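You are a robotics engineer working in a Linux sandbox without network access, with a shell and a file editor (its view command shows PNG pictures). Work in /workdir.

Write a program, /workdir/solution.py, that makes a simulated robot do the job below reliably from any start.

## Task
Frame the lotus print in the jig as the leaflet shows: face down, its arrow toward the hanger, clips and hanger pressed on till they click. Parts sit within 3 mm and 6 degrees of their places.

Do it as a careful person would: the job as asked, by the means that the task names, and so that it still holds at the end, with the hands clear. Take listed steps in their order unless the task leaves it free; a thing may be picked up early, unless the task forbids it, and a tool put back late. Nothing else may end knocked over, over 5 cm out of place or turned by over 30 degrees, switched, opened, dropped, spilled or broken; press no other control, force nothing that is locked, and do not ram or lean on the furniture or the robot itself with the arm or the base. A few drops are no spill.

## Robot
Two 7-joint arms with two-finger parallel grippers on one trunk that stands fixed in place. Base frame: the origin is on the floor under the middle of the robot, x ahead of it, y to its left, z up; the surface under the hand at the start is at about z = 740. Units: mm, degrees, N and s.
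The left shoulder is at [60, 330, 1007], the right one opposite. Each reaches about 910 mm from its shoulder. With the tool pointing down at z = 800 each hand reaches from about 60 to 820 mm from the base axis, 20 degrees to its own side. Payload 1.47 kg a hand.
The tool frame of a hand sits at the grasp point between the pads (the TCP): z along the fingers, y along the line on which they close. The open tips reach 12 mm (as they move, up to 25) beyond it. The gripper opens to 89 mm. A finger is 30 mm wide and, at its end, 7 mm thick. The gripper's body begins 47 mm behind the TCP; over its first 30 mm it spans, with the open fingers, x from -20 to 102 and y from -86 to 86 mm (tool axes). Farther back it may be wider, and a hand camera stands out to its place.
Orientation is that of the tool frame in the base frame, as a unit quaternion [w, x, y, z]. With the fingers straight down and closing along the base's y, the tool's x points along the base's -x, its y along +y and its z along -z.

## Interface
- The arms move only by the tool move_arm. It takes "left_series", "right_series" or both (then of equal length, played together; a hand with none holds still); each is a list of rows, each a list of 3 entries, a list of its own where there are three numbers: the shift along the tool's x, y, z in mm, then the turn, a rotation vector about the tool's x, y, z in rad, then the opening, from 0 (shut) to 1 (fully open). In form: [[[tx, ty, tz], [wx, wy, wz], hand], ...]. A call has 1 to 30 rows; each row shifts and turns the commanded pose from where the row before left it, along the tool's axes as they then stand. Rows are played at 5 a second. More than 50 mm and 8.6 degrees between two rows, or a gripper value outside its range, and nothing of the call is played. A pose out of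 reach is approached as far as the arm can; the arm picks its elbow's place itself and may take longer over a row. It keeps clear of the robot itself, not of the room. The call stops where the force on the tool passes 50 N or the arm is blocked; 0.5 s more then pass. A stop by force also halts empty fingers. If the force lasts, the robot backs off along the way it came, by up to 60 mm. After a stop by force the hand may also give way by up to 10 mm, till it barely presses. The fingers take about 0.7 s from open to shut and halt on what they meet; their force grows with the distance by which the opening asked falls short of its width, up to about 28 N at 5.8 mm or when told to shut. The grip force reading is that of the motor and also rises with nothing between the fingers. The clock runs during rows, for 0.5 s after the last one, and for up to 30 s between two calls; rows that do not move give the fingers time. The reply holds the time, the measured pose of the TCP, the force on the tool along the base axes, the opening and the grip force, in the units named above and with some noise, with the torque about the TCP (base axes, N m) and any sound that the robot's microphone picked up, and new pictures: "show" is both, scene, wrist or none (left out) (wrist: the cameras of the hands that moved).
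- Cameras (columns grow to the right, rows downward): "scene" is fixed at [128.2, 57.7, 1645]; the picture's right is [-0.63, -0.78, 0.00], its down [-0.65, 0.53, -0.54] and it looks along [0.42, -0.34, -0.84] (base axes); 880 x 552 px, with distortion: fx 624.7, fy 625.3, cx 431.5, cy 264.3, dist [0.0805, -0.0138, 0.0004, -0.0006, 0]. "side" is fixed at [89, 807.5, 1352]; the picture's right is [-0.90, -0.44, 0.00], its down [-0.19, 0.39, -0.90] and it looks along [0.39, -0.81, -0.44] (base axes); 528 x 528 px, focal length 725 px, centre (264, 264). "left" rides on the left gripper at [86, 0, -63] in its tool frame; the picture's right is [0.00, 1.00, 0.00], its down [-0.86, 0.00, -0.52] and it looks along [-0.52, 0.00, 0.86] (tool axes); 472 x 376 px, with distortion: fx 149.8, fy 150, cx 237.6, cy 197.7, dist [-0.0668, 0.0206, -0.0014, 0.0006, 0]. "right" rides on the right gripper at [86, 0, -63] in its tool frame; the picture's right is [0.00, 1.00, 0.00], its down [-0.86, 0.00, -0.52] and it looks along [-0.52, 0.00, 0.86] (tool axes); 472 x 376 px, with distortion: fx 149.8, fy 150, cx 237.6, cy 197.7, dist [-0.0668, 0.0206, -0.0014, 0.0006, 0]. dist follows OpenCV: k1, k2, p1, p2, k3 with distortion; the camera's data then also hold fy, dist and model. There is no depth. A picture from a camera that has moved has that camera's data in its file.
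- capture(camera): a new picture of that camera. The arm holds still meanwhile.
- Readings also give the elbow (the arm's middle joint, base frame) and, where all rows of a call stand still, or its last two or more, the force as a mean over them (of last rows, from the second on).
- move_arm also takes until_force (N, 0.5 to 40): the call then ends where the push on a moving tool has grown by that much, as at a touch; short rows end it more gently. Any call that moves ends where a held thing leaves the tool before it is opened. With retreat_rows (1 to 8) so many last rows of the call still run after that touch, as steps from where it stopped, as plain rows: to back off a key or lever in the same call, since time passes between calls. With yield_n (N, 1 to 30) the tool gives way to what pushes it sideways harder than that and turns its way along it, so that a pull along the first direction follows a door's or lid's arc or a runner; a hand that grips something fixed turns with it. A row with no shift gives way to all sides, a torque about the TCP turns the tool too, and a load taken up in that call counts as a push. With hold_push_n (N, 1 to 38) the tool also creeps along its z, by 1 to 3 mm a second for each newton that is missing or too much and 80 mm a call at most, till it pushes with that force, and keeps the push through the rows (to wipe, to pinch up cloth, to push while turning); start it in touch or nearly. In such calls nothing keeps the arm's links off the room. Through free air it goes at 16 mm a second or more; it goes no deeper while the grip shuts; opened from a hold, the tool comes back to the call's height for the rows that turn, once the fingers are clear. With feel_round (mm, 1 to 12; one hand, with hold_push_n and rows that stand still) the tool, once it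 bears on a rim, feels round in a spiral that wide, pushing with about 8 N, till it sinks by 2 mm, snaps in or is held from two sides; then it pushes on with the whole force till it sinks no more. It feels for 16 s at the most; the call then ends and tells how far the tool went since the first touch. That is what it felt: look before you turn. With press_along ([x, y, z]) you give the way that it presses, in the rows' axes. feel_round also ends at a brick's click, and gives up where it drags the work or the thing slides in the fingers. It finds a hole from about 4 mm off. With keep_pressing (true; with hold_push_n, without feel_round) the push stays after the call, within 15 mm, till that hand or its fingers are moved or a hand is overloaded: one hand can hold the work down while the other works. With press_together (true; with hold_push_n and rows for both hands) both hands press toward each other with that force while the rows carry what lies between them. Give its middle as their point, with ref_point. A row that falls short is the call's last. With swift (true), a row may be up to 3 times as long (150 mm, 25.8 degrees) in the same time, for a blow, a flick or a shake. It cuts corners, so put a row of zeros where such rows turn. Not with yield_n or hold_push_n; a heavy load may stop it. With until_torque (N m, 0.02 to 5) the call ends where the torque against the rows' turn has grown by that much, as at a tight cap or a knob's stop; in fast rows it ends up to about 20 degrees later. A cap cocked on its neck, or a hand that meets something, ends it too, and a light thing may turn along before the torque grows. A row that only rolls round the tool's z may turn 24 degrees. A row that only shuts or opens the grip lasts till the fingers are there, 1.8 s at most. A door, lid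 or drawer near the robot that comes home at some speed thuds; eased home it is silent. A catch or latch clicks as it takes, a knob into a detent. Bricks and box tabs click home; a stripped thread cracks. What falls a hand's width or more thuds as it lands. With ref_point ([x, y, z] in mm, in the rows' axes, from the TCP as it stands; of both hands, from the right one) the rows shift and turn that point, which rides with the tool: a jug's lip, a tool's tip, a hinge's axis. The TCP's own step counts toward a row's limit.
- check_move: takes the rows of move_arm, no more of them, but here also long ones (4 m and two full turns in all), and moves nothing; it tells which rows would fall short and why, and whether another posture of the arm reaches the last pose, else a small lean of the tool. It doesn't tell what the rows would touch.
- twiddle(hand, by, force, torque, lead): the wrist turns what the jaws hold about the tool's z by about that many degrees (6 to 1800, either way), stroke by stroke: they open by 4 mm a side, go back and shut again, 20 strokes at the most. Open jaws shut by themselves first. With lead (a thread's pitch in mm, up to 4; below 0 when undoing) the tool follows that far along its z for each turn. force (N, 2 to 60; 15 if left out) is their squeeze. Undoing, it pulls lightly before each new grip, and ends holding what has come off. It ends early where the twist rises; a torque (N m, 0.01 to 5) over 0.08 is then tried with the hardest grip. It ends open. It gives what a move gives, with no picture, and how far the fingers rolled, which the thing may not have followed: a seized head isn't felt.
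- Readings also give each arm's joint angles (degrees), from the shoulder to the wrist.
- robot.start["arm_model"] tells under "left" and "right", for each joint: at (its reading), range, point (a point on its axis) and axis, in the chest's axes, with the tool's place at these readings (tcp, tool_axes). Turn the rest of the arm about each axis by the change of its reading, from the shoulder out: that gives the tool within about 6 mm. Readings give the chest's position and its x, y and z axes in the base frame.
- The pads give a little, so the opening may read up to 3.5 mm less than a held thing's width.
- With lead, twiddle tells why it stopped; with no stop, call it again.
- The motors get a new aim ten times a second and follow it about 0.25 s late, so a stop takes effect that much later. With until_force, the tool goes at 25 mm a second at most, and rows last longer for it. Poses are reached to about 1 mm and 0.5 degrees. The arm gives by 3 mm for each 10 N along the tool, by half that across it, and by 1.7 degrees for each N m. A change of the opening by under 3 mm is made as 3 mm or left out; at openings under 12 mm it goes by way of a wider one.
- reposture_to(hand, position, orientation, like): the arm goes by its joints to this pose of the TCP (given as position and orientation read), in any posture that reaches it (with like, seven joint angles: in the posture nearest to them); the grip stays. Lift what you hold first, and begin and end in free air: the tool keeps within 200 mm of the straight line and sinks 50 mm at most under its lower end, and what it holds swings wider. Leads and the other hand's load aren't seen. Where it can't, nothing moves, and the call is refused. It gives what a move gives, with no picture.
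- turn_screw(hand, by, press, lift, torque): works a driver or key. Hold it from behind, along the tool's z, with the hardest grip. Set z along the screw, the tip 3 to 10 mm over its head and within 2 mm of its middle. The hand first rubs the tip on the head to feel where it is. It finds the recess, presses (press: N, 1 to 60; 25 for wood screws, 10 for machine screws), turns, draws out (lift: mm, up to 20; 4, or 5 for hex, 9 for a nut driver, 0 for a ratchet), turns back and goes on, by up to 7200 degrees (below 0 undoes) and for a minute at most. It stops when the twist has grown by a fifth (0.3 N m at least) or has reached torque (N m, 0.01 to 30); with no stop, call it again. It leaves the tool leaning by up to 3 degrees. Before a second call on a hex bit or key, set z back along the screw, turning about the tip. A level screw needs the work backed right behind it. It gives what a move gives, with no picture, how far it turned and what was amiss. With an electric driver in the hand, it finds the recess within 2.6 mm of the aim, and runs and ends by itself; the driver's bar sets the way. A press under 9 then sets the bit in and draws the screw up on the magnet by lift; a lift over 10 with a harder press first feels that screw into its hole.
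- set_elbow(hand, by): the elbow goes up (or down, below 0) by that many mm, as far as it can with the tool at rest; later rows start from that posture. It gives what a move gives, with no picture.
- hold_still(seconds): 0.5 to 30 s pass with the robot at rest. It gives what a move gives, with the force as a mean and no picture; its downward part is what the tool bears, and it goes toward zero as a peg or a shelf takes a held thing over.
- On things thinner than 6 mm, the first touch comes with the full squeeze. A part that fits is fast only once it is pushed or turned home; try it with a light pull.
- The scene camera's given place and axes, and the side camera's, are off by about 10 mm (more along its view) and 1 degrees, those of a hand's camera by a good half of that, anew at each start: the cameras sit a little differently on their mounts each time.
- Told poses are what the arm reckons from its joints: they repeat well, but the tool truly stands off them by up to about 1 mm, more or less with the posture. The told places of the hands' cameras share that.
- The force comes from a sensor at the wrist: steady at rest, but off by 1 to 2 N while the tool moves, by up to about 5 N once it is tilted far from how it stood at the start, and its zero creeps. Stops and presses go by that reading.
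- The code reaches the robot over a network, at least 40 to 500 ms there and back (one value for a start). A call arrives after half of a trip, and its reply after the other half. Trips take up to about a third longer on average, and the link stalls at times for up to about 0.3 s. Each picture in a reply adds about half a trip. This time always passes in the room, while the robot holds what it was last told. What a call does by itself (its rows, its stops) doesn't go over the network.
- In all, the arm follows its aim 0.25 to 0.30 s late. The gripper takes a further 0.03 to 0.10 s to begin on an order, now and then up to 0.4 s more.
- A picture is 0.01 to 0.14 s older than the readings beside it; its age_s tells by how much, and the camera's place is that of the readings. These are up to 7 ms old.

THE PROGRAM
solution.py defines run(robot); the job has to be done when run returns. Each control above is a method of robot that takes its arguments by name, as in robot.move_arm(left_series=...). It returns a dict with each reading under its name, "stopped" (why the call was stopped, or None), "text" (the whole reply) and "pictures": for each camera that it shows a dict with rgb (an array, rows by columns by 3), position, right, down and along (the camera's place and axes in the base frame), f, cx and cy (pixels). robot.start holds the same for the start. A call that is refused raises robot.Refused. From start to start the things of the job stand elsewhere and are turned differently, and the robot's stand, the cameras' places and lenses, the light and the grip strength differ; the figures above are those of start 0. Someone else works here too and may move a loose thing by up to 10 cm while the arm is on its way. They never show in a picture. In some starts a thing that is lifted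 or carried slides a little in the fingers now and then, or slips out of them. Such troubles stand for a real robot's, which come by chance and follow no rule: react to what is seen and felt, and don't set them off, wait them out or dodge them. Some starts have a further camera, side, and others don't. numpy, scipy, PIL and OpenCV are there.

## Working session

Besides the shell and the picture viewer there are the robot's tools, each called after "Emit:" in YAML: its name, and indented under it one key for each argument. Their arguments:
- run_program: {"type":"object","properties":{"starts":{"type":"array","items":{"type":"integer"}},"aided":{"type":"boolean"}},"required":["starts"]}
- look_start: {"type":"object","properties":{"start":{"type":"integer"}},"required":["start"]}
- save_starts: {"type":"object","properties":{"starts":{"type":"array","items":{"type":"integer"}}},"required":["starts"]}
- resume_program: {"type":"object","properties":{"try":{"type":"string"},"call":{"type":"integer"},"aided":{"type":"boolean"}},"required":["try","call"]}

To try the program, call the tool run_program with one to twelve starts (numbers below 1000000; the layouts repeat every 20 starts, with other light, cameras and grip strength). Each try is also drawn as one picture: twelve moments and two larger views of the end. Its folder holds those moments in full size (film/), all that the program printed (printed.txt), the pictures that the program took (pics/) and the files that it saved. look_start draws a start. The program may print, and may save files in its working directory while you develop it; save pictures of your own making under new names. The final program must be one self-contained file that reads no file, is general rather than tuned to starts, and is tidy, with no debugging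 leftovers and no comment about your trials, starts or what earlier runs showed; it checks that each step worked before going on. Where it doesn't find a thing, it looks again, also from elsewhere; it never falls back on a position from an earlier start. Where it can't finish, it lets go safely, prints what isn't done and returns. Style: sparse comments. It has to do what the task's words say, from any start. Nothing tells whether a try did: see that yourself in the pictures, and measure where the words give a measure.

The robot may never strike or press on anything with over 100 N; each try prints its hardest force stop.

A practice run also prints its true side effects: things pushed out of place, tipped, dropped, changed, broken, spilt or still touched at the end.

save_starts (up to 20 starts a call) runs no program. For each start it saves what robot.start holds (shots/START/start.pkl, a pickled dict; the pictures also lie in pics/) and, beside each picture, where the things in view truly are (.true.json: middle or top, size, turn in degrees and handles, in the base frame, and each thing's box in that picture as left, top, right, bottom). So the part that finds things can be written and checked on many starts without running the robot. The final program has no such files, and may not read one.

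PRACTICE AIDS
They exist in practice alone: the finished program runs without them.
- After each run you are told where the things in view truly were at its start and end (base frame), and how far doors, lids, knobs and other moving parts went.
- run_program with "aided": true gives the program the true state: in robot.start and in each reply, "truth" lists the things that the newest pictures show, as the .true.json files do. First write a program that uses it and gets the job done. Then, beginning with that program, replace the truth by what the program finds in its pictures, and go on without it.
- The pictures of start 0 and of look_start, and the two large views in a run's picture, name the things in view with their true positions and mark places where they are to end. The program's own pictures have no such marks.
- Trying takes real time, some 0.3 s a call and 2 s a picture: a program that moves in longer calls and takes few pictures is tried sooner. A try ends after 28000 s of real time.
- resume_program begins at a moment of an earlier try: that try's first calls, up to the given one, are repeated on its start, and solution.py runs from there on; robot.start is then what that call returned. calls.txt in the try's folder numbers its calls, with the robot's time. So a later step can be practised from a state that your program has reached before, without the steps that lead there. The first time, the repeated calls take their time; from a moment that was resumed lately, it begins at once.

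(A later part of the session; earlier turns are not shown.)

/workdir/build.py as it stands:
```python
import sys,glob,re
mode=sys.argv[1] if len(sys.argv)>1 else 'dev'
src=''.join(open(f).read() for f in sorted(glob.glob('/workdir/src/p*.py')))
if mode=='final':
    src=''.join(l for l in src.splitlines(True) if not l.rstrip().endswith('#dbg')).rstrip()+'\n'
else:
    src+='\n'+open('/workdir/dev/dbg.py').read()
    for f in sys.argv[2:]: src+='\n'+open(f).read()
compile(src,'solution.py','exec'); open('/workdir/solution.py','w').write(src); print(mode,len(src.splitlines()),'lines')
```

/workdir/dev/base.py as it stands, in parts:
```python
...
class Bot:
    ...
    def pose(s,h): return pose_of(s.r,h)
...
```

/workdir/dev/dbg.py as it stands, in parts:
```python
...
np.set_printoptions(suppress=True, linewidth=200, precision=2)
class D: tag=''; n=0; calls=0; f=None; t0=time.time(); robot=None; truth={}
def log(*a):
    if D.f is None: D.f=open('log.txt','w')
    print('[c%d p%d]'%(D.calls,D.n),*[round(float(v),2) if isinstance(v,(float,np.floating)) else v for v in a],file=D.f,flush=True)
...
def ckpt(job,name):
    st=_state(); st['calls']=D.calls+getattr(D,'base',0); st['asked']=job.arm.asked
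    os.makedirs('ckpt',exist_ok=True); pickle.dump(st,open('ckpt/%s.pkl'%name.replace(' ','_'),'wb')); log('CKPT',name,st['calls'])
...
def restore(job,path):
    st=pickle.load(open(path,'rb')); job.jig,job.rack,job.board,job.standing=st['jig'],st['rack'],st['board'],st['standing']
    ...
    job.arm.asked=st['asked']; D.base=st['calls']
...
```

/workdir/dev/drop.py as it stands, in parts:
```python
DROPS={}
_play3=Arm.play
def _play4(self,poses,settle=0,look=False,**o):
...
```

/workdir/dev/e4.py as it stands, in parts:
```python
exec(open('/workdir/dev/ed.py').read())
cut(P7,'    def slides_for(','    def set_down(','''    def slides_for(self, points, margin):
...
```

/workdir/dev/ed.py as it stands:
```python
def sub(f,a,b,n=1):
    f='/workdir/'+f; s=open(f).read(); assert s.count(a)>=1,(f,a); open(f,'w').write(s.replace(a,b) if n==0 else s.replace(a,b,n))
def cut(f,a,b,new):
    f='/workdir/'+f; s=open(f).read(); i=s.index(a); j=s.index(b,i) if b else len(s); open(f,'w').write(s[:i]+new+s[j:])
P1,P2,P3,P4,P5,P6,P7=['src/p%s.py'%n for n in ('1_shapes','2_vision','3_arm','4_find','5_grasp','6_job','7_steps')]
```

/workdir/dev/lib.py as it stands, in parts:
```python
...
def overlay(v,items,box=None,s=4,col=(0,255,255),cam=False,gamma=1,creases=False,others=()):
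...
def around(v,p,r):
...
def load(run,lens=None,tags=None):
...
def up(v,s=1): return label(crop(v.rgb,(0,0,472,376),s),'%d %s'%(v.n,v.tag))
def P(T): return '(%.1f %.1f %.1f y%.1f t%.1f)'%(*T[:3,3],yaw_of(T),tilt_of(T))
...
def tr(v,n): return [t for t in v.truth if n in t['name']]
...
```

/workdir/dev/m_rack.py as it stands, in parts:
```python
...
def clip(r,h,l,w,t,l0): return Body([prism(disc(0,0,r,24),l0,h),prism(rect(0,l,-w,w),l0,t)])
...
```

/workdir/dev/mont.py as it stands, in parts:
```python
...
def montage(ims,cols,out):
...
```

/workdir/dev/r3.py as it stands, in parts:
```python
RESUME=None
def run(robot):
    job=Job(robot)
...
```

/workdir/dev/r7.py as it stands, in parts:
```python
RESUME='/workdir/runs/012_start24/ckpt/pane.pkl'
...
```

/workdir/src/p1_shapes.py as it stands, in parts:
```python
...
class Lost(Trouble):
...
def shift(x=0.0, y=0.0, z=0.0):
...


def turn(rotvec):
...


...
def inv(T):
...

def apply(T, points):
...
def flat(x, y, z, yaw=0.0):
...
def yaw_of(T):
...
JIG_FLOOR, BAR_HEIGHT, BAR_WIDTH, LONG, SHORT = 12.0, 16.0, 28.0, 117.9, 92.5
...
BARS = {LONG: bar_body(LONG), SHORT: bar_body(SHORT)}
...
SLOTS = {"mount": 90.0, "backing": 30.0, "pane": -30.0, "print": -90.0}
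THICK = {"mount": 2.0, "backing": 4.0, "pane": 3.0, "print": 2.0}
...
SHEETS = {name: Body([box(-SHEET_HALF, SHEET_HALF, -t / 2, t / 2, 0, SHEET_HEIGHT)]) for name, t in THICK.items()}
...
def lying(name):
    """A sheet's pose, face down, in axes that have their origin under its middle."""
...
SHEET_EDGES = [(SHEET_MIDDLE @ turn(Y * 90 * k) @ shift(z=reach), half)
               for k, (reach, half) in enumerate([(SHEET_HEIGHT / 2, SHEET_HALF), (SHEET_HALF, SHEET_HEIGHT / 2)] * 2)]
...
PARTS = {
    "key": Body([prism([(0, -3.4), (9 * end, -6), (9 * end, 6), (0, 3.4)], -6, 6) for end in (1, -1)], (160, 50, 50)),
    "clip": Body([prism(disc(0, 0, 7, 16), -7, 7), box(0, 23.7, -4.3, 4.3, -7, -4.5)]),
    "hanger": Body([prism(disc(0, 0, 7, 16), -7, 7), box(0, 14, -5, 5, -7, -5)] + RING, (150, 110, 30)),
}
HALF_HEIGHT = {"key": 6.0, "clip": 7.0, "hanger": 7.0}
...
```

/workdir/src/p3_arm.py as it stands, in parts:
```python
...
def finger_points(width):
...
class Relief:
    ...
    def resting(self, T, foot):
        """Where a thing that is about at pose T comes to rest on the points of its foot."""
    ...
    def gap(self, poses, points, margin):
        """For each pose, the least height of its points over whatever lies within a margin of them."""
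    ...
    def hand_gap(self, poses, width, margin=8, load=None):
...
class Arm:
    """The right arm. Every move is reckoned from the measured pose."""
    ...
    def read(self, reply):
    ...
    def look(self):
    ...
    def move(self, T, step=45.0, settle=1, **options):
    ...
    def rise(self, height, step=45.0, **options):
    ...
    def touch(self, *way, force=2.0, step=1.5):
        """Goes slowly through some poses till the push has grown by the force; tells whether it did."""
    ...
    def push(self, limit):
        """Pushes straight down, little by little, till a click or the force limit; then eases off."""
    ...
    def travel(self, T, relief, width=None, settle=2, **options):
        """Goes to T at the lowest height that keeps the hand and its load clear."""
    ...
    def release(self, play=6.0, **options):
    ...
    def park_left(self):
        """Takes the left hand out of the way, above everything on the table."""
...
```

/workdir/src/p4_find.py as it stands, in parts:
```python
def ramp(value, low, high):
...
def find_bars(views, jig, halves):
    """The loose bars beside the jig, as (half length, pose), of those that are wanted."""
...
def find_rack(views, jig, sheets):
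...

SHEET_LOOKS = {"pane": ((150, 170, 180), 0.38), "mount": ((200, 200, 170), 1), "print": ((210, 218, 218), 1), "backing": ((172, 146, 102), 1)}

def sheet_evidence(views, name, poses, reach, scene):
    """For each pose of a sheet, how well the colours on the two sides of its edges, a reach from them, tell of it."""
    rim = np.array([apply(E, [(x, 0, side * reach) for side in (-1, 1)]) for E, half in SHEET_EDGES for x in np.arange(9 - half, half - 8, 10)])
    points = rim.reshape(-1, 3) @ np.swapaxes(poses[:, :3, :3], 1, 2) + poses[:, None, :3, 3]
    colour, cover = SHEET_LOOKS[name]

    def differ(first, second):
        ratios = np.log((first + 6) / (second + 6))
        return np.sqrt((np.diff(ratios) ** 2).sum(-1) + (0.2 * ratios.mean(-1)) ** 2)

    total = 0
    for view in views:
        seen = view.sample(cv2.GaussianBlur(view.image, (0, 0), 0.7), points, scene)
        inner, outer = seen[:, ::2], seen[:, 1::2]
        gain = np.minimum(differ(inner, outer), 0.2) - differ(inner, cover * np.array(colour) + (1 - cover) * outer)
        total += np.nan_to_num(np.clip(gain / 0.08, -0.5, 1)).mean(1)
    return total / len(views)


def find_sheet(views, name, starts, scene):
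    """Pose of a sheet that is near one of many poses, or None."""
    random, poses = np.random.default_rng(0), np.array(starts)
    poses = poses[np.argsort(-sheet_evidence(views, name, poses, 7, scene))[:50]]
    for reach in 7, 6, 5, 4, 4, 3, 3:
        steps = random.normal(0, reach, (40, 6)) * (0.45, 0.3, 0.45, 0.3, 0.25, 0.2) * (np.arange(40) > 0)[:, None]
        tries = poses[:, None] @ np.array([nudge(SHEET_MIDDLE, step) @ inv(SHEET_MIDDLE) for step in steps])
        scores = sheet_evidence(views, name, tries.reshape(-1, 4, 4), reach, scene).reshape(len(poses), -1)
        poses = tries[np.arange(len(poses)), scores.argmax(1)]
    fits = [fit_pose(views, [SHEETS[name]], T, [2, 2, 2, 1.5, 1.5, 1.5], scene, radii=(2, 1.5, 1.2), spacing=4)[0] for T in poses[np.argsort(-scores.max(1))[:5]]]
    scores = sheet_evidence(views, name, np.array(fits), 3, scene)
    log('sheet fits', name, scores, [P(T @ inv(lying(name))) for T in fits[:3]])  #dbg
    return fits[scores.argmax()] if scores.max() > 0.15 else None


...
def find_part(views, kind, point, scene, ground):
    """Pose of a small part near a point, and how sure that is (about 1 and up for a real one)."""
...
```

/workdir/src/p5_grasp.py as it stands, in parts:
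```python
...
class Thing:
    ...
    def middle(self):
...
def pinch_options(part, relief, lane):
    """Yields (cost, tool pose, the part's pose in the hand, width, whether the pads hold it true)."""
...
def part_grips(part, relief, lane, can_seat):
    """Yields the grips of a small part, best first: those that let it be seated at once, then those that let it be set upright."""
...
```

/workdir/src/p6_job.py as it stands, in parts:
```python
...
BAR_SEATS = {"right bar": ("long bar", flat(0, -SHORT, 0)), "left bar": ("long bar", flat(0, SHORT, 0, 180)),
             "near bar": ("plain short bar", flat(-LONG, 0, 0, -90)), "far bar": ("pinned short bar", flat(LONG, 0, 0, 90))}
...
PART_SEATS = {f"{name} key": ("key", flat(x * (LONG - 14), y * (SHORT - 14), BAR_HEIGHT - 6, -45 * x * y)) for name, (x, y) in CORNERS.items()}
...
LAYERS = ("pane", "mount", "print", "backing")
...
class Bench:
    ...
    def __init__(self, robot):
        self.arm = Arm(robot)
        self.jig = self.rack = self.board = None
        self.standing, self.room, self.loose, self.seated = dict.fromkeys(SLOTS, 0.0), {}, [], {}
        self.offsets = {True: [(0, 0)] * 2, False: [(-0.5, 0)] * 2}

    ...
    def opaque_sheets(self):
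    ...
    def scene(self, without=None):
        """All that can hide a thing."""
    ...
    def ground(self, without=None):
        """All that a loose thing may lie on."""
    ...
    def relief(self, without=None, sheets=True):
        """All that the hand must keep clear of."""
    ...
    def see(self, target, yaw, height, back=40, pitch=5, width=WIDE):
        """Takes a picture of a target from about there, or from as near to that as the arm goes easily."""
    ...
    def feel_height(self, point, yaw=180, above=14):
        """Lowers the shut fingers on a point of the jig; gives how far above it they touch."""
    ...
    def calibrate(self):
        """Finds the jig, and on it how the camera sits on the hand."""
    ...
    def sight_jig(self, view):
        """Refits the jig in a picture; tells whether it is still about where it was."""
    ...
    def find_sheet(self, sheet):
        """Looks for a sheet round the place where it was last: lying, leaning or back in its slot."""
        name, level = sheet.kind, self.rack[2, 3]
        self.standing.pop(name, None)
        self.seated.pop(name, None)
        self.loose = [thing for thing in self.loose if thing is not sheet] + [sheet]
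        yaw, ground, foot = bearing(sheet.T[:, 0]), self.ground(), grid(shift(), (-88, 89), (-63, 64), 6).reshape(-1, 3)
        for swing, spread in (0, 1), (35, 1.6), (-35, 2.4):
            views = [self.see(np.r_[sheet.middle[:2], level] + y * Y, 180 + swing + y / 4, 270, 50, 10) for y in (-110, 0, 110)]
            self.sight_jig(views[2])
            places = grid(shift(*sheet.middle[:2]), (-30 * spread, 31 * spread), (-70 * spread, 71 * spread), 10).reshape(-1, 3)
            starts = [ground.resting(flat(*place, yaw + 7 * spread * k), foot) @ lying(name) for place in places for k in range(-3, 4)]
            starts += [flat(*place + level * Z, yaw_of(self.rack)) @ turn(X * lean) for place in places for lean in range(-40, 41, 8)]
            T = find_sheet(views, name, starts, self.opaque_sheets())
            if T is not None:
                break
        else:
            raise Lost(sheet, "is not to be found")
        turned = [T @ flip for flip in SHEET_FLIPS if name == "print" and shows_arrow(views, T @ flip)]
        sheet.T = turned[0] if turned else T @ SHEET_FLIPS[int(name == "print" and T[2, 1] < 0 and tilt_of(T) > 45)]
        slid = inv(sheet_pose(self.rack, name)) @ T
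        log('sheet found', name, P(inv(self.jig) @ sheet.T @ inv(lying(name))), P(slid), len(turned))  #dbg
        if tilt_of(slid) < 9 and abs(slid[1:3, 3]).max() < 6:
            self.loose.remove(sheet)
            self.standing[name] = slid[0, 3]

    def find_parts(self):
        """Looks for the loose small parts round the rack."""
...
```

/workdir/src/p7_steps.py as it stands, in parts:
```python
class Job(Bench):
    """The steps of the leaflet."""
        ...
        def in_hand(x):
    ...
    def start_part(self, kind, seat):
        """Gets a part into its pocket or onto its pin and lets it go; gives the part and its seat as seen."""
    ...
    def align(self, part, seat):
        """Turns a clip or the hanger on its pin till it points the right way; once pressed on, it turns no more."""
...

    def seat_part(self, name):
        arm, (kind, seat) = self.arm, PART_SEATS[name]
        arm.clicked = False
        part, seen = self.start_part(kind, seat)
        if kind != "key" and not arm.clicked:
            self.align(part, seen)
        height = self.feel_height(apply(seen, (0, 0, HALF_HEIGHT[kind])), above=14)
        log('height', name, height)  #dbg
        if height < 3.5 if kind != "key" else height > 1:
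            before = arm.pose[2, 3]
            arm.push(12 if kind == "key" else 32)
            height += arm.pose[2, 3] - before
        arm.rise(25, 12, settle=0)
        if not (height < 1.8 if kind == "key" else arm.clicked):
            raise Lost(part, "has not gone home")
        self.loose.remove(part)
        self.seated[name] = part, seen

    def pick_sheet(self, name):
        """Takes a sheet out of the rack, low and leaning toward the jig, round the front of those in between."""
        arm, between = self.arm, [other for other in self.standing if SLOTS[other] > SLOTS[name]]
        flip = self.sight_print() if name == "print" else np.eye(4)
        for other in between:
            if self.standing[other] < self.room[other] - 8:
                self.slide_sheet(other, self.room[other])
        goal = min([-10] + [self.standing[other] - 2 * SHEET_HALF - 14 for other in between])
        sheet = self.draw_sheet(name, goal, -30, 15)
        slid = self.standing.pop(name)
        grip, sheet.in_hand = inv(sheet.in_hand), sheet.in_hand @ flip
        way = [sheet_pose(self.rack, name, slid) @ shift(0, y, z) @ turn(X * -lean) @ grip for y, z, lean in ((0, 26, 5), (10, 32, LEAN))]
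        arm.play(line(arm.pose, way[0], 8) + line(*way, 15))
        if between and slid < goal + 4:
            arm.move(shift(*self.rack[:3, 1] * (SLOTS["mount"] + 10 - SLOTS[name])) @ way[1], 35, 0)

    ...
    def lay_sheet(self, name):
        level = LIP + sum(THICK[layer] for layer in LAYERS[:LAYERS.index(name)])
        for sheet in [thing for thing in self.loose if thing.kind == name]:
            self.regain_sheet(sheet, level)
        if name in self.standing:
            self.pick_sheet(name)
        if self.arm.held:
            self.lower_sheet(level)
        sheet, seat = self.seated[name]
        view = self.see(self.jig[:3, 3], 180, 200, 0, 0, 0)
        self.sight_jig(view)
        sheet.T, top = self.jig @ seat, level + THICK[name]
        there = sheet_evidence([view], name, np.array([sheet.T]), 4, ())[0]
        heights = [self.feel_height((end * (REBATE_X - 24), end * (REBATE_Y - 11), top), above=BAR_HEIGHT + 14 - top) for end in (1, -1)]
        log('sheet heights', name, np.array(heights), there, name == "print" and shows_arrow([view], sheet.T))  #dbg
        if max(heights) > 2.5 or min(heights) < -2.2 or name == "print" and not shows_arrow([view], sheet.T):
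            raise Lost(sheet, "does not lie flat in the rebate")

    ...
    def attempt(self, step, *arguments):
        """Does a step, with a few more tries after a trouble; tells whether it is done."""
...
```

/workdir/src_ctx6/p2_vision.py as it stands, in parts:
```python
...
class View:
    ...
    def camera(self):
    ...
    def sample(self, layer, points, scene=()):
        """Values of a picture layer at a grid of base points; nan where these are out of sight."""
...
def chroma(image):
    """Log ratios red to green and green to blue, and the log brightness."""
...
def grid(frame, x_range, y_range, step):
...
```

```bash
cd /workdir/dev; cat > t54.py <<'E'
exec(open('lib.py').read())
V=load('012_start10'); st=V[-3].state
j=Job.__new__(Job); j.arm=Arm.__new__(Arm); j.arm.held=None; j.arm.failed=[]
j.jig,j.rack,j.board,j.standing=st['jig'],st['rack'],st['board'],st['standing']
def th(k,T): return Thing(k,PARTS[k] if k in PARTS else SHEETS[k] if k in SHEETS else BARS[LONG if k=='long bar' else SHORT],T)
j.loose=[th(*a[:2]) for a in st['loose']]; j.seated={k:(th(kind,j.jig@s),s) for k,(kind,s) in st['seated'].items()}
c=[t for t in j.loose if t.kind=='clip'][0]
print(P(inv(j.jig)@c.T),P(inv(j.rack)@c.T),c.T.round(2))
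r=j.relief(c); g=next(part_grips(c,r,j.rack[:3,0],lambda ih:True),None); print(g)
o=list(pinch_options(c,r,j.rack[:3,0])); print(len(o),set(x[3] for x in o))
for w in set(x[3] for x in o):
  print(w,max(r.gap(x[1],finger_points(w+5),1) for x in o if x[3]==w))
vs=sorted(V[-12:],key=lambda v:np.linalg.norm(v.camera[:3,3]-c.middle))[:3]
montage([overlay(v,[(c.body,c.T)],around(v,c.middle,45),4) for v in vs],3,'/tmp/a.png')
E
python3 t54.py
```

```text
(-23.6 -132.8 -9.2 y156.1 t89.3) (-22.1 141.9 -5.3 y156.1 t89.3) [[  -0.91    0.1     0.41  485.83]
 [   0.4    -0.06    0.91 -322.68]
 [   0.12    0.99    0.01  744.03]
 [   0.      0.      0.      1.  ]]
None
2400 {14, np.float64(30.7)}
14 -0.003573175275732865
30.7 -2.035850983114301
```

View /tmp/a.png

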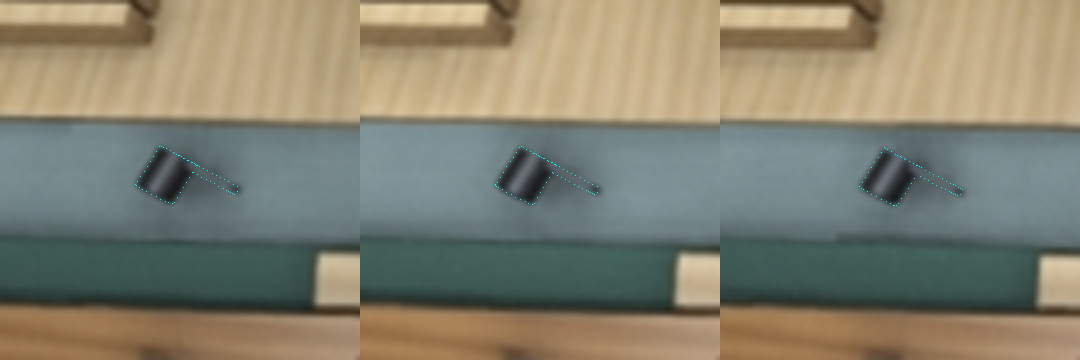

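```bash
cd /workdir/dev; cat >> t54.py <<'E'
T,sure=find_part(V[-4:-2],'clip',c.middle,j.scene(c),j.ground()); c.T=T
g=next(part_grips(c,r,j.rack[:3,0],lambda ih:True),None); print(g and (P(g.tool),g[2:],g.in_hand[:3,3]))
E
python3 t54.py | tail -2
cat > t55.py <<'E'
exec(open('lib.py').read())
for r in '012_start24','012_start50','012_start10':
    for v in [v for v in load(r) if 'settle_sheet' in v.tag]:
        jig=v.state['jig']; name=[n for n in LAYERS if n in v.state['seated']][-1]
        print(r,name,[round(float(sheet_evidence([v],n,np.array([jig@shift(z=4+sum(THICK[l] for l in LAYERS[:k]))@lying(n)]),4,())[0]),2) for k,n in enumerate(LAYERS)])
    v=[v for v in load(r) if 'lower_sheet' in v.tag][0]; jig=v.state['jig']
    print('none',[round(float(sheet_evidence([v],n,np.array([jig@shift(z=4+sum(THICK[l] for l in LAYERS[:k]))@lying(n)]),4,())[0]),2) for k,n in enumerate(LAYERS)])
E
python3 t55.py
```

```text
part clip (484.0 -322.2 748.2 y156.6 t90.0) [1.05] -0.35
('(490.3 -324.9 778.6 y156.6 t168.0)', (14, 22, False), array([13.  , -0.  , 28.36]))
012_start24 pane [0.79, 0.23, 0.59, -0.4]
012_start24 mount [0.45, 0.8, 0.26, -0.31]
012_start24 print [0.36, 0.42, 0.8, -0.4]
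012_start24 backing [-0.4, -0.4, -0.4, 0.75]
none [0.81, 0.09, -0.41, -0.36]
012_start50 pane [0.77, -0.08, 0.09, -0.37]
012_start50 mount [0.36, 0.77, 0.2, -0.33]
012_start50 print [0.14, -0.12, 0.75, -0.37]
none [0.86, -0.16, -0.19, -0.45]
012_start10 pane [0.8, 0.23, 0.55, -0.39]
012_start10 mount [0.64, 0.8, 0.08, -0.33]
012_start10 print [0.29, 0.13, 0.79, -0.39]
012_start10 backing [-0.4, -0.4, -0.39, 0.66]
none [0.73, -0.24, -0.18, -0.46]
```

```bash
cd /workdir/dev; cat > t55.py <<'E'
exec(open('lib.py').read())
V=load('012_start24')
for n in 58,59:
  v=V[n]; jig=v.state['jig']
  for y in (-1,1): print(n,y,[np.nanmedian(v.sample(v.image,grid(jig@shift(0,y*d,5.5),(-50,50),(0,1),2)),(0,1)).round().astype(int).tolist() for d in (55,58,60,62,64,66,68,72)])
W=load('017_start24')
for n,T in (4,flat(466.7,-409.8,767.7,-.3)@turn(Y*-11.7)),(10,flat(494.8,-293.8,764.8)@turn(X*16.3)):
  v=W[n]
  for E,half in SHEET_EDGES:
    for x in (-0.7*half,0,0.7*half):
      p=apply(T@lying('pane')@E,[[(x,0,-4),(x,0,4)]]); print(n,v.sample(v.image,p)[0].round().astype(int).tolist(),end=' ')
    print()
montage([up(W[i]) for i in (3,4,5,9,10,11)],3,'/tmp/a.png')
E
python3 t55.py 2>&1 | grep -v -i warn
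```

```text
58 -1 [[86, 109, 106], [85, 90, 82], [103, 97, 88], [105, 92, 82], [111, 91, 77], [143, 119, 99], [148, 122, 101], [136, 112, 93]]
58 1 [[80, 107, 100], [64, 68, 59], [113, 100, 88], [135, 115, 100], [114, 94, 78], [66, 46, 30], [55, 34, 15], [184, 154, 127]]
59 -1 [[100, 119, 121], [102, 115, 115], [107, 110, 107], [112, 110, 106], [112, 111, 104], [72, 60, 47], [73, 51, 31], [150, 118, 94]]
59 1 [[103, 123, 124], [102, 116, 117], [115, 119, 117], [118, 115, 109], [110, 96, 85], [54, 38, 23], [52, 33, 15], [177, 150, 127]]
4 [[149, 158, 146], [177, 159, 131]] 4 [[157, 160, 140], [196, 173, 138]] 4 [[169, 157, 132], [184, 162, 130]] 
4 [[161, 169, 155], [205, 185, 151]] 4 [[111, 121, 120], [79, 64, 46]] 4 [[139, 143, 131], [150, 132, 104]] 
4 [[112, 121, 119], [173, 162, 138]] 4 [[149, 153, 140], [172, 154, 120]] 4 [[150, 153, 138], [174, 155, 120]] 
4 [[145, 151, 137], [151, 142, 116]] 4 [[144, 152, 138], [154, 138, 108]] 4 [[153, 155, 135], [193, 173, 137]] 
10 [[111, 120, 121], [74, 60, 45]] 10 [[101, 130, 128], [77, 113, 105]] 10 [[102, 131, 128], [77, 108, 102]] 
10 [[118, 129, 127], [120, 106, 94]] 10 [[100, 117, 118], [186, 177, 153]] 10 [[106, 119, 116], [85, 84, 72]] 
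10 [[125, 130, 120], [124, 110, 89]] 10 [[136, 143, 133], [142, 129, 105]] 10 [[139, 145, 133], [145, 129, 101]] 
10 [[119, 131, 128], [113, 115, 103]] 10 [[150, 157, 145], [184, 168, 141]] 10 [[125, 129, 120], [126, 101, 78]] 
```

View /tmp/a.png

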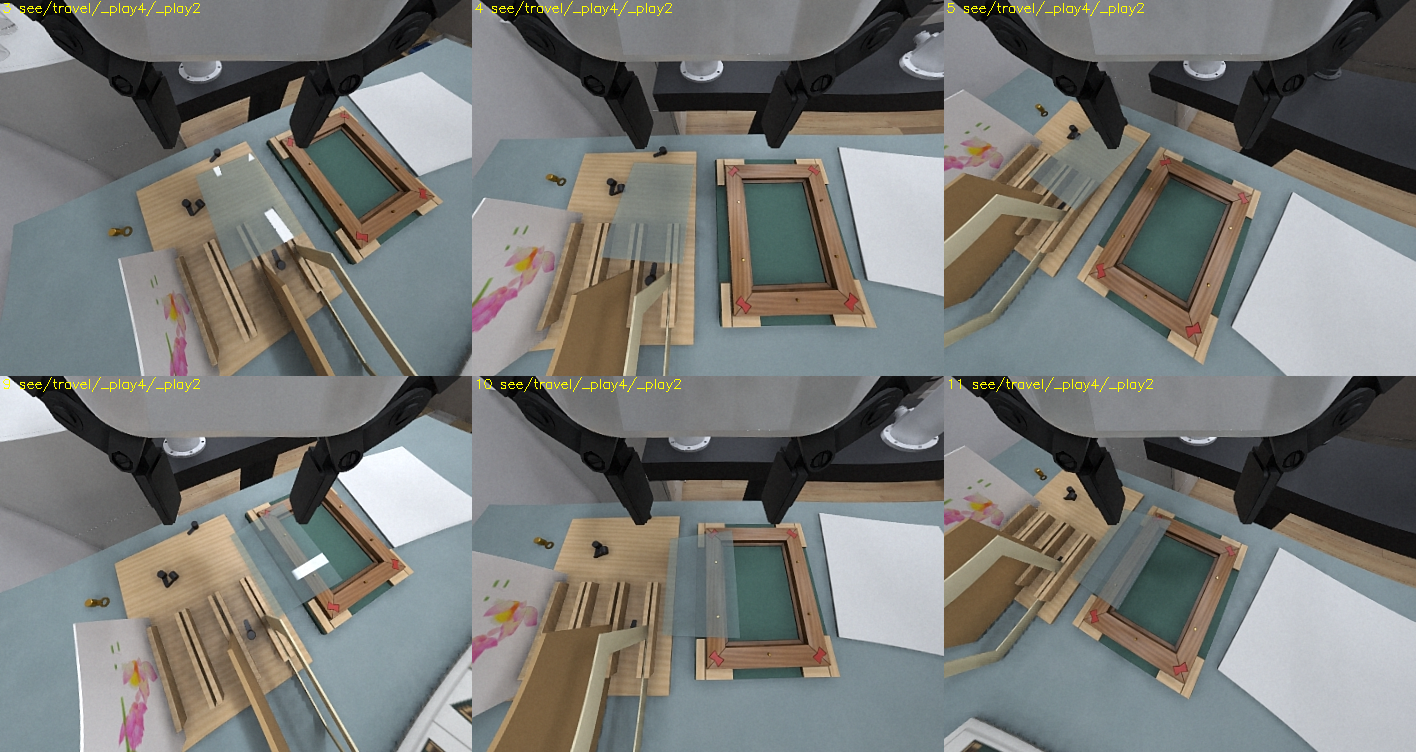

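```bash
cd /workdir && python3 - <<'E'
exec(open('dev/ed.py').read())
sub(P4,'"pane": ((150, 170, 180), 0.38)','"pane": ((128, 148, 156), 0.48)')
cut(P4,'    rim = np.array([apply(E','def find_sheet','''    rim = np.array([apply(E, [(x, 0, side * reach) for side in (-1, 1)]) for E, half in SHEET_EDGES for x in np.arange(9 - half, half - 8, 10)])
    inside = grid(turn(X * 90), (-60, 61), (33, 94), 30)
    rim, inside = (points.reshape(-1, 3) @ np.swapaxes(poses[:, :3, :3], 1, 2) + poses[:, None, :3, 3] for points in (rim, inside))
    colour, cover = SHEET_LOOKS[name]

    def differ(first, second):
        ratios = np.log((first + 6) / (second + 6))
        return np.sqrt((np.diff(ratios) ** 2).sum(-1) + (0.2 * ratios.mean(-1)) ** 2)

    total = 0
    for view in views:
        seen = view.sample(cv2.GaussianBlur(view.image, (0, 0), 0.7), rim, scene)
        inner, outer = seen[:, ::2], seen[:, 1::2]
        gain = np.minimum(differ(inner, outer), 0.2) - differ(inner, cover * np.array(colour) + (1 - cover) * outer)
        total += np.nan_to_num(np.clip(gain / 0.08, -0.5, 1)).mean(1)
        if name == "pane":
            # The jig's floor looks less green through the pane.
            total -= np.nan_to_num(view.sample(ramp(-chroma(view.image)[0], 0.2, 0.24), inside)).mean(1)
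    return total / len(views)


''')
sub(P4,'"""Pose of a sheet that is near one of many poses, or None."""','"""The likeliest pose of a sheet near one of many poses, and the evidence for it."""')
sub(P4,"    return fits[scores.argmax()] if scores.max() > 0.15 else None","    return fits[scores.argmax()], scores.max()")
cut(P6,'        for swing, spread in (0, 1)','        turned = [T @ flip','''        for swing, spread, least in (0, 1, 0.5), (35, 1.5, 0.4), (-35, 2.2, 0.25):
            views = [self.see(np.r_[sheet.middle[:2], level] + y * Y, 180 + swing + y / 4, 270, 50, 10) for y in (-120, -10, 100)]
            self.sight_jig(views[2])
            places = grid(shift(*sheet.middle[:2]), (-30 * spread, 31 * spread), (-120 * spread, 71 * spread), 10).reshape(-1, 3)
            starts = [ground.resting(flat(*place, yaw + 7 * spread * k), foot) @ lying(name) for place in places for k in range(-3, 4)]
            starts += [flat(*place + level * Z, yaw_of(self.rack)) @ turn(X * lean) for place in places for lean in range(-40, 41, 8)]
            T, evidence = find_sheet(views, name, starts, self.opaque_sheets())
            if evidence > least:
                break
        else:
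            raise Lost(sheet, "is not to be found")
''')
sub(P7,'if max(heights) > 2.5 or min(heights) < -2.2 or name','if max(heights) > 2.5 or there < 0.4 or name')
cut(P7,'    def seat_part(self','    def pick_sheet','''    def seat_part(self, name):
        arm, (kind, seat) = self.arm, PART_SEATS[name]
        arm.clicked, seen = False, seat
        part = next((part for part in self.loose if part.kind == kind and np.linalg.norm((part.T - self.jig @ seat)[:3, 3]) < 3.5), None)
        if part is None or arm.held:
            part, seen = self.start_part(kind, seat)
        if kind != "key" and not arm.clicked:
            self.align(part, seen)
        height = self.feel_height(apply(seen, (0, 0, HALF_HEIGHT[kind])), above=14)
        log('height', name, height)  #dbg
        if height < 3.5 if kind != "key" else height > 1:
            before = arm.pose[2, 3]
            arm.push(20 if kind == "key" else 34)
            height += arm.pose[2, 3] - before
        arm.rise(25, 12, settle=0)
        if height > 1.8 and not arm.clicked or height < -4:
            raise Lost(part, "has not gone home")
        self.loose.remove(part)
        self.seated[name] = part, seen
        if kind != "key" and not arm.clicked:
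            self.doubts.append(f"the {name} has not clicked")

''')
sub(P6,"        self.offsets = {True: [(0, 0)] * 2, False: [(-0.5, 0)] * 2}","        self.offsets, self.doubts = {True: [(0, 0)] * 2, False: [(-0.5, 0)] * 2}, []")
s=open(P7).read()
s+='''
    def survey(self):
        self.arm.park_left()
        self.calibrate()
        self.find_rack()
        self.find_bars()
        self.find_parts()

    def assemble(self):
        """Does the steps in the leaflet's order, as far as they can be done."""
        keys = [name for name, (kind, _) in PART_SEATS.items() if kind == "key"]
        steps = [(self.seat_bar, name) for name in BAR_SEATS] + [(self.seat_part, name) for name in keys]
        steps += [(self.lay_sheet, name) for name in LAYERS] + [(self.find_parts,)] + [(self.seat_part, name) for name in PART_SEATS]
        for step, *name in steps:
            if name and name[0] in self.seated:
                continue
            ckpt(self, name[0] if name else "parts")  #dbg
            if not self.attempt(step, *name):
                self.let_go()
                if step != self.seat_part:
                    return

    def let_go(self):
        """Lays whatever the hand holds on the board."""
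        arm = self.arm
        if arm.held:
            T = shift(*self.board[:2, 3] - apply(arm.pose, arm.load().mean(0))[:2]) @ arm.pose
            T = shift(z=12 - self.relief().hand_gap(T, arm.width, 4, arm.load())) @ T
            arm.travel(T, self.relief())
            arm.touch(shift(z=-25) @ T)
            arm.release(30)
            arm.move(arm.pose @ shift(z=-40), 10)

    def undone(self):
        return [f"the {name} is not in place" for name in (*BAR_SEATS, *LAYERS, *PART_SEATS) if name not in self.seated] + self.doubts


def run(robot):
    job = Job(robot)
    if RESUME: restore(job, RESUME)  #dbg
    try:
        if RESUME: job.assemble()  #dbg
        else:  #dbg
          if job.attempt(job.survey):
            job.assemble()
    except Exception as error:
        print("Stopped:", error)
        log(traceback.format_exc())  #dbg
    for last in job.let_go, lambda: job.arm.rise(max(1000 - job.arm.pose[2, 3], 0), 20):
        try:
            last()
        except Trouble as error:
            print(error)
    print("Not done: " + "; ".join(job.undone()) if job.undone() else "The print is framed.")
    job.arm.look(); log('real', time.time() - D.t0, job.undone())  #dbg
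'''
s=s.replace('''        if RESUME: job.assemble()  #dbg
        else:  #dbg
          if job.attempt(job.survey):
            job.assemble()''','''        if RESUME: job.survey = lambda: 0  #dbg
        if job.attempt(job.survey):
            job.assemble()''')
open(P7,'w').write(s)
sub('dev/dbg.py',"class D:","RESUME=None\nclass D:")
E
cd dev; cat > t55.py <<'E'
exec(open('lib.py').read())
for r in '012_start24','012_start50','012_start10','012_start4','012_start44','012_start30':
    v=[v for v in load(r) if 'settle_sheet' in v.tag][0]; u=[v for v in load(r) if 'lower_sheet' in v.tag][0]
    print(r,[round(float(sheet_evidence([w],'pane',np.array([w.state['jig']@shift(z=4)@lying('pane')]),4,())[0]),2) for w in (v,u)])
W=load('017_start24')
def job(st):
    j=Job.__new__(Job); j.arm=Arm.__new__(Arm); j.arm.held=None; j.arm.failed=[]
    j.jig,j.rack,j.board,j.standing=st['jig'],st['rack'],st['board'],dict(st['standing'])
    def th(k,T): return Thing(k,PARTS[k] if k in PARTS else SHEETS[k] if k in SHEETS else BARS[LONG if k=='long bar' else SHORT],T)
    j.loose=[th(*a[:2]) for a in st['loose']]; j.seated={k:(th(kind,j.jig@s),s) for k,(kind,s) in st['seated'].items()}
    return j
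for n in 3,6,9:
    j=job(W[n].state); it=iter(W[n:n+3]*3); j.see=lambda *a:next(it); j.sight_jig=lambda v:0
    t=time.time(); j.find_sheet([t for t in j.loose if t.kind=='pane'][0]); print(time.time()-t,tr(W[n+1],'pane')[0]['centre'])
E
python3 t55.py 2>&1 | cut -c1-220
```

```text
012_start24 [0.8, -0.28]
012_start50 [0.76, -0.24]
012_start10 [0.8, -0.42]
012_start4 [0.77, -0.37]
012_start44 [0.8, -0.52]
012_start30 [0.8, -0.35]
sheet fits pane [0.75 0.75 0.75 0.75 0.75] ['(466.0 -411.9 766.4 y-3.6 t10.0)', '(466.0 -411.9 766.4 y-3.6 t10.0)', '(466.0 -411.8 766.5 y-3.6 t10.0)']
sheet found pane (-43.8 -222.1 13.3 y-3.8 t10.0) (-106.6 19.0 16.9 y-3.7 t88.1) 0
5.778609752655029 [466.0, -413.0, 766.0]
sheet fits pane [0.77 0.77 0.77 0.77 0.77] ['(494.9 -286.2 767.1 y0.5 t17.2)', '(494.9 -286.2 767.2 y0.5 t17.2)', '(494.9 -286.3 767.1 y0.5 t17.2)']
sheet found pane (-13.6 -97.4 14.0 y0.4 t17.2) (-73.0 146.8 0.7 y0.4 t72.8) 0
5.502763509750366 [494.0, -287.0, 768.0]
sheet fits pane [0.73 0.73 0.73 0.73 0.73] ['(494.8 -293.8 764.8 y0.1 t16.3)', '(494.8 -293.8 764.8 y0.1 t16.4)', '(494.8 -293.8 764.8 y0.1 t16.4)']
sheet found pane (-14.3 -105.1 11.7 y-0.0 t16.3) (-73.6 139.0 -0.7 y-0.0 t73.7) 0
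5.766707897186279 [495.0, -295.0, 766.0]
```

```bash
cd /workdir && python3 - <<'E'
exec(open('dev/ed.py').read())
sub(P7,'''            raise Lost(sheet, "does not lie flat in the rebate")''','''            del self.seated[name]
            raise Lost(sheet, "does not lie flat in the rebate")''')
sub(P6,"        self.seated.pop(name, None)\n","")
E
cat > dev/r8.py <<'E'
_run=run
def run(robot):
    rng=np.random.default_rng(int(sum(robot.start['right_position'])*10)+int(robot.start['pictures']['right']['rgb'].sum()))
    for n in LAYERS: DROPS[n]=[float(rng.uniform(SLOTS[n]-3,215))] if rng.random()<0.55 else []
    log('DROPS',DROPS)
    _run(robot)
E
python3 build.py dev dev/drop.py dev/r8.py
```

```text
dev 2249 lines
```

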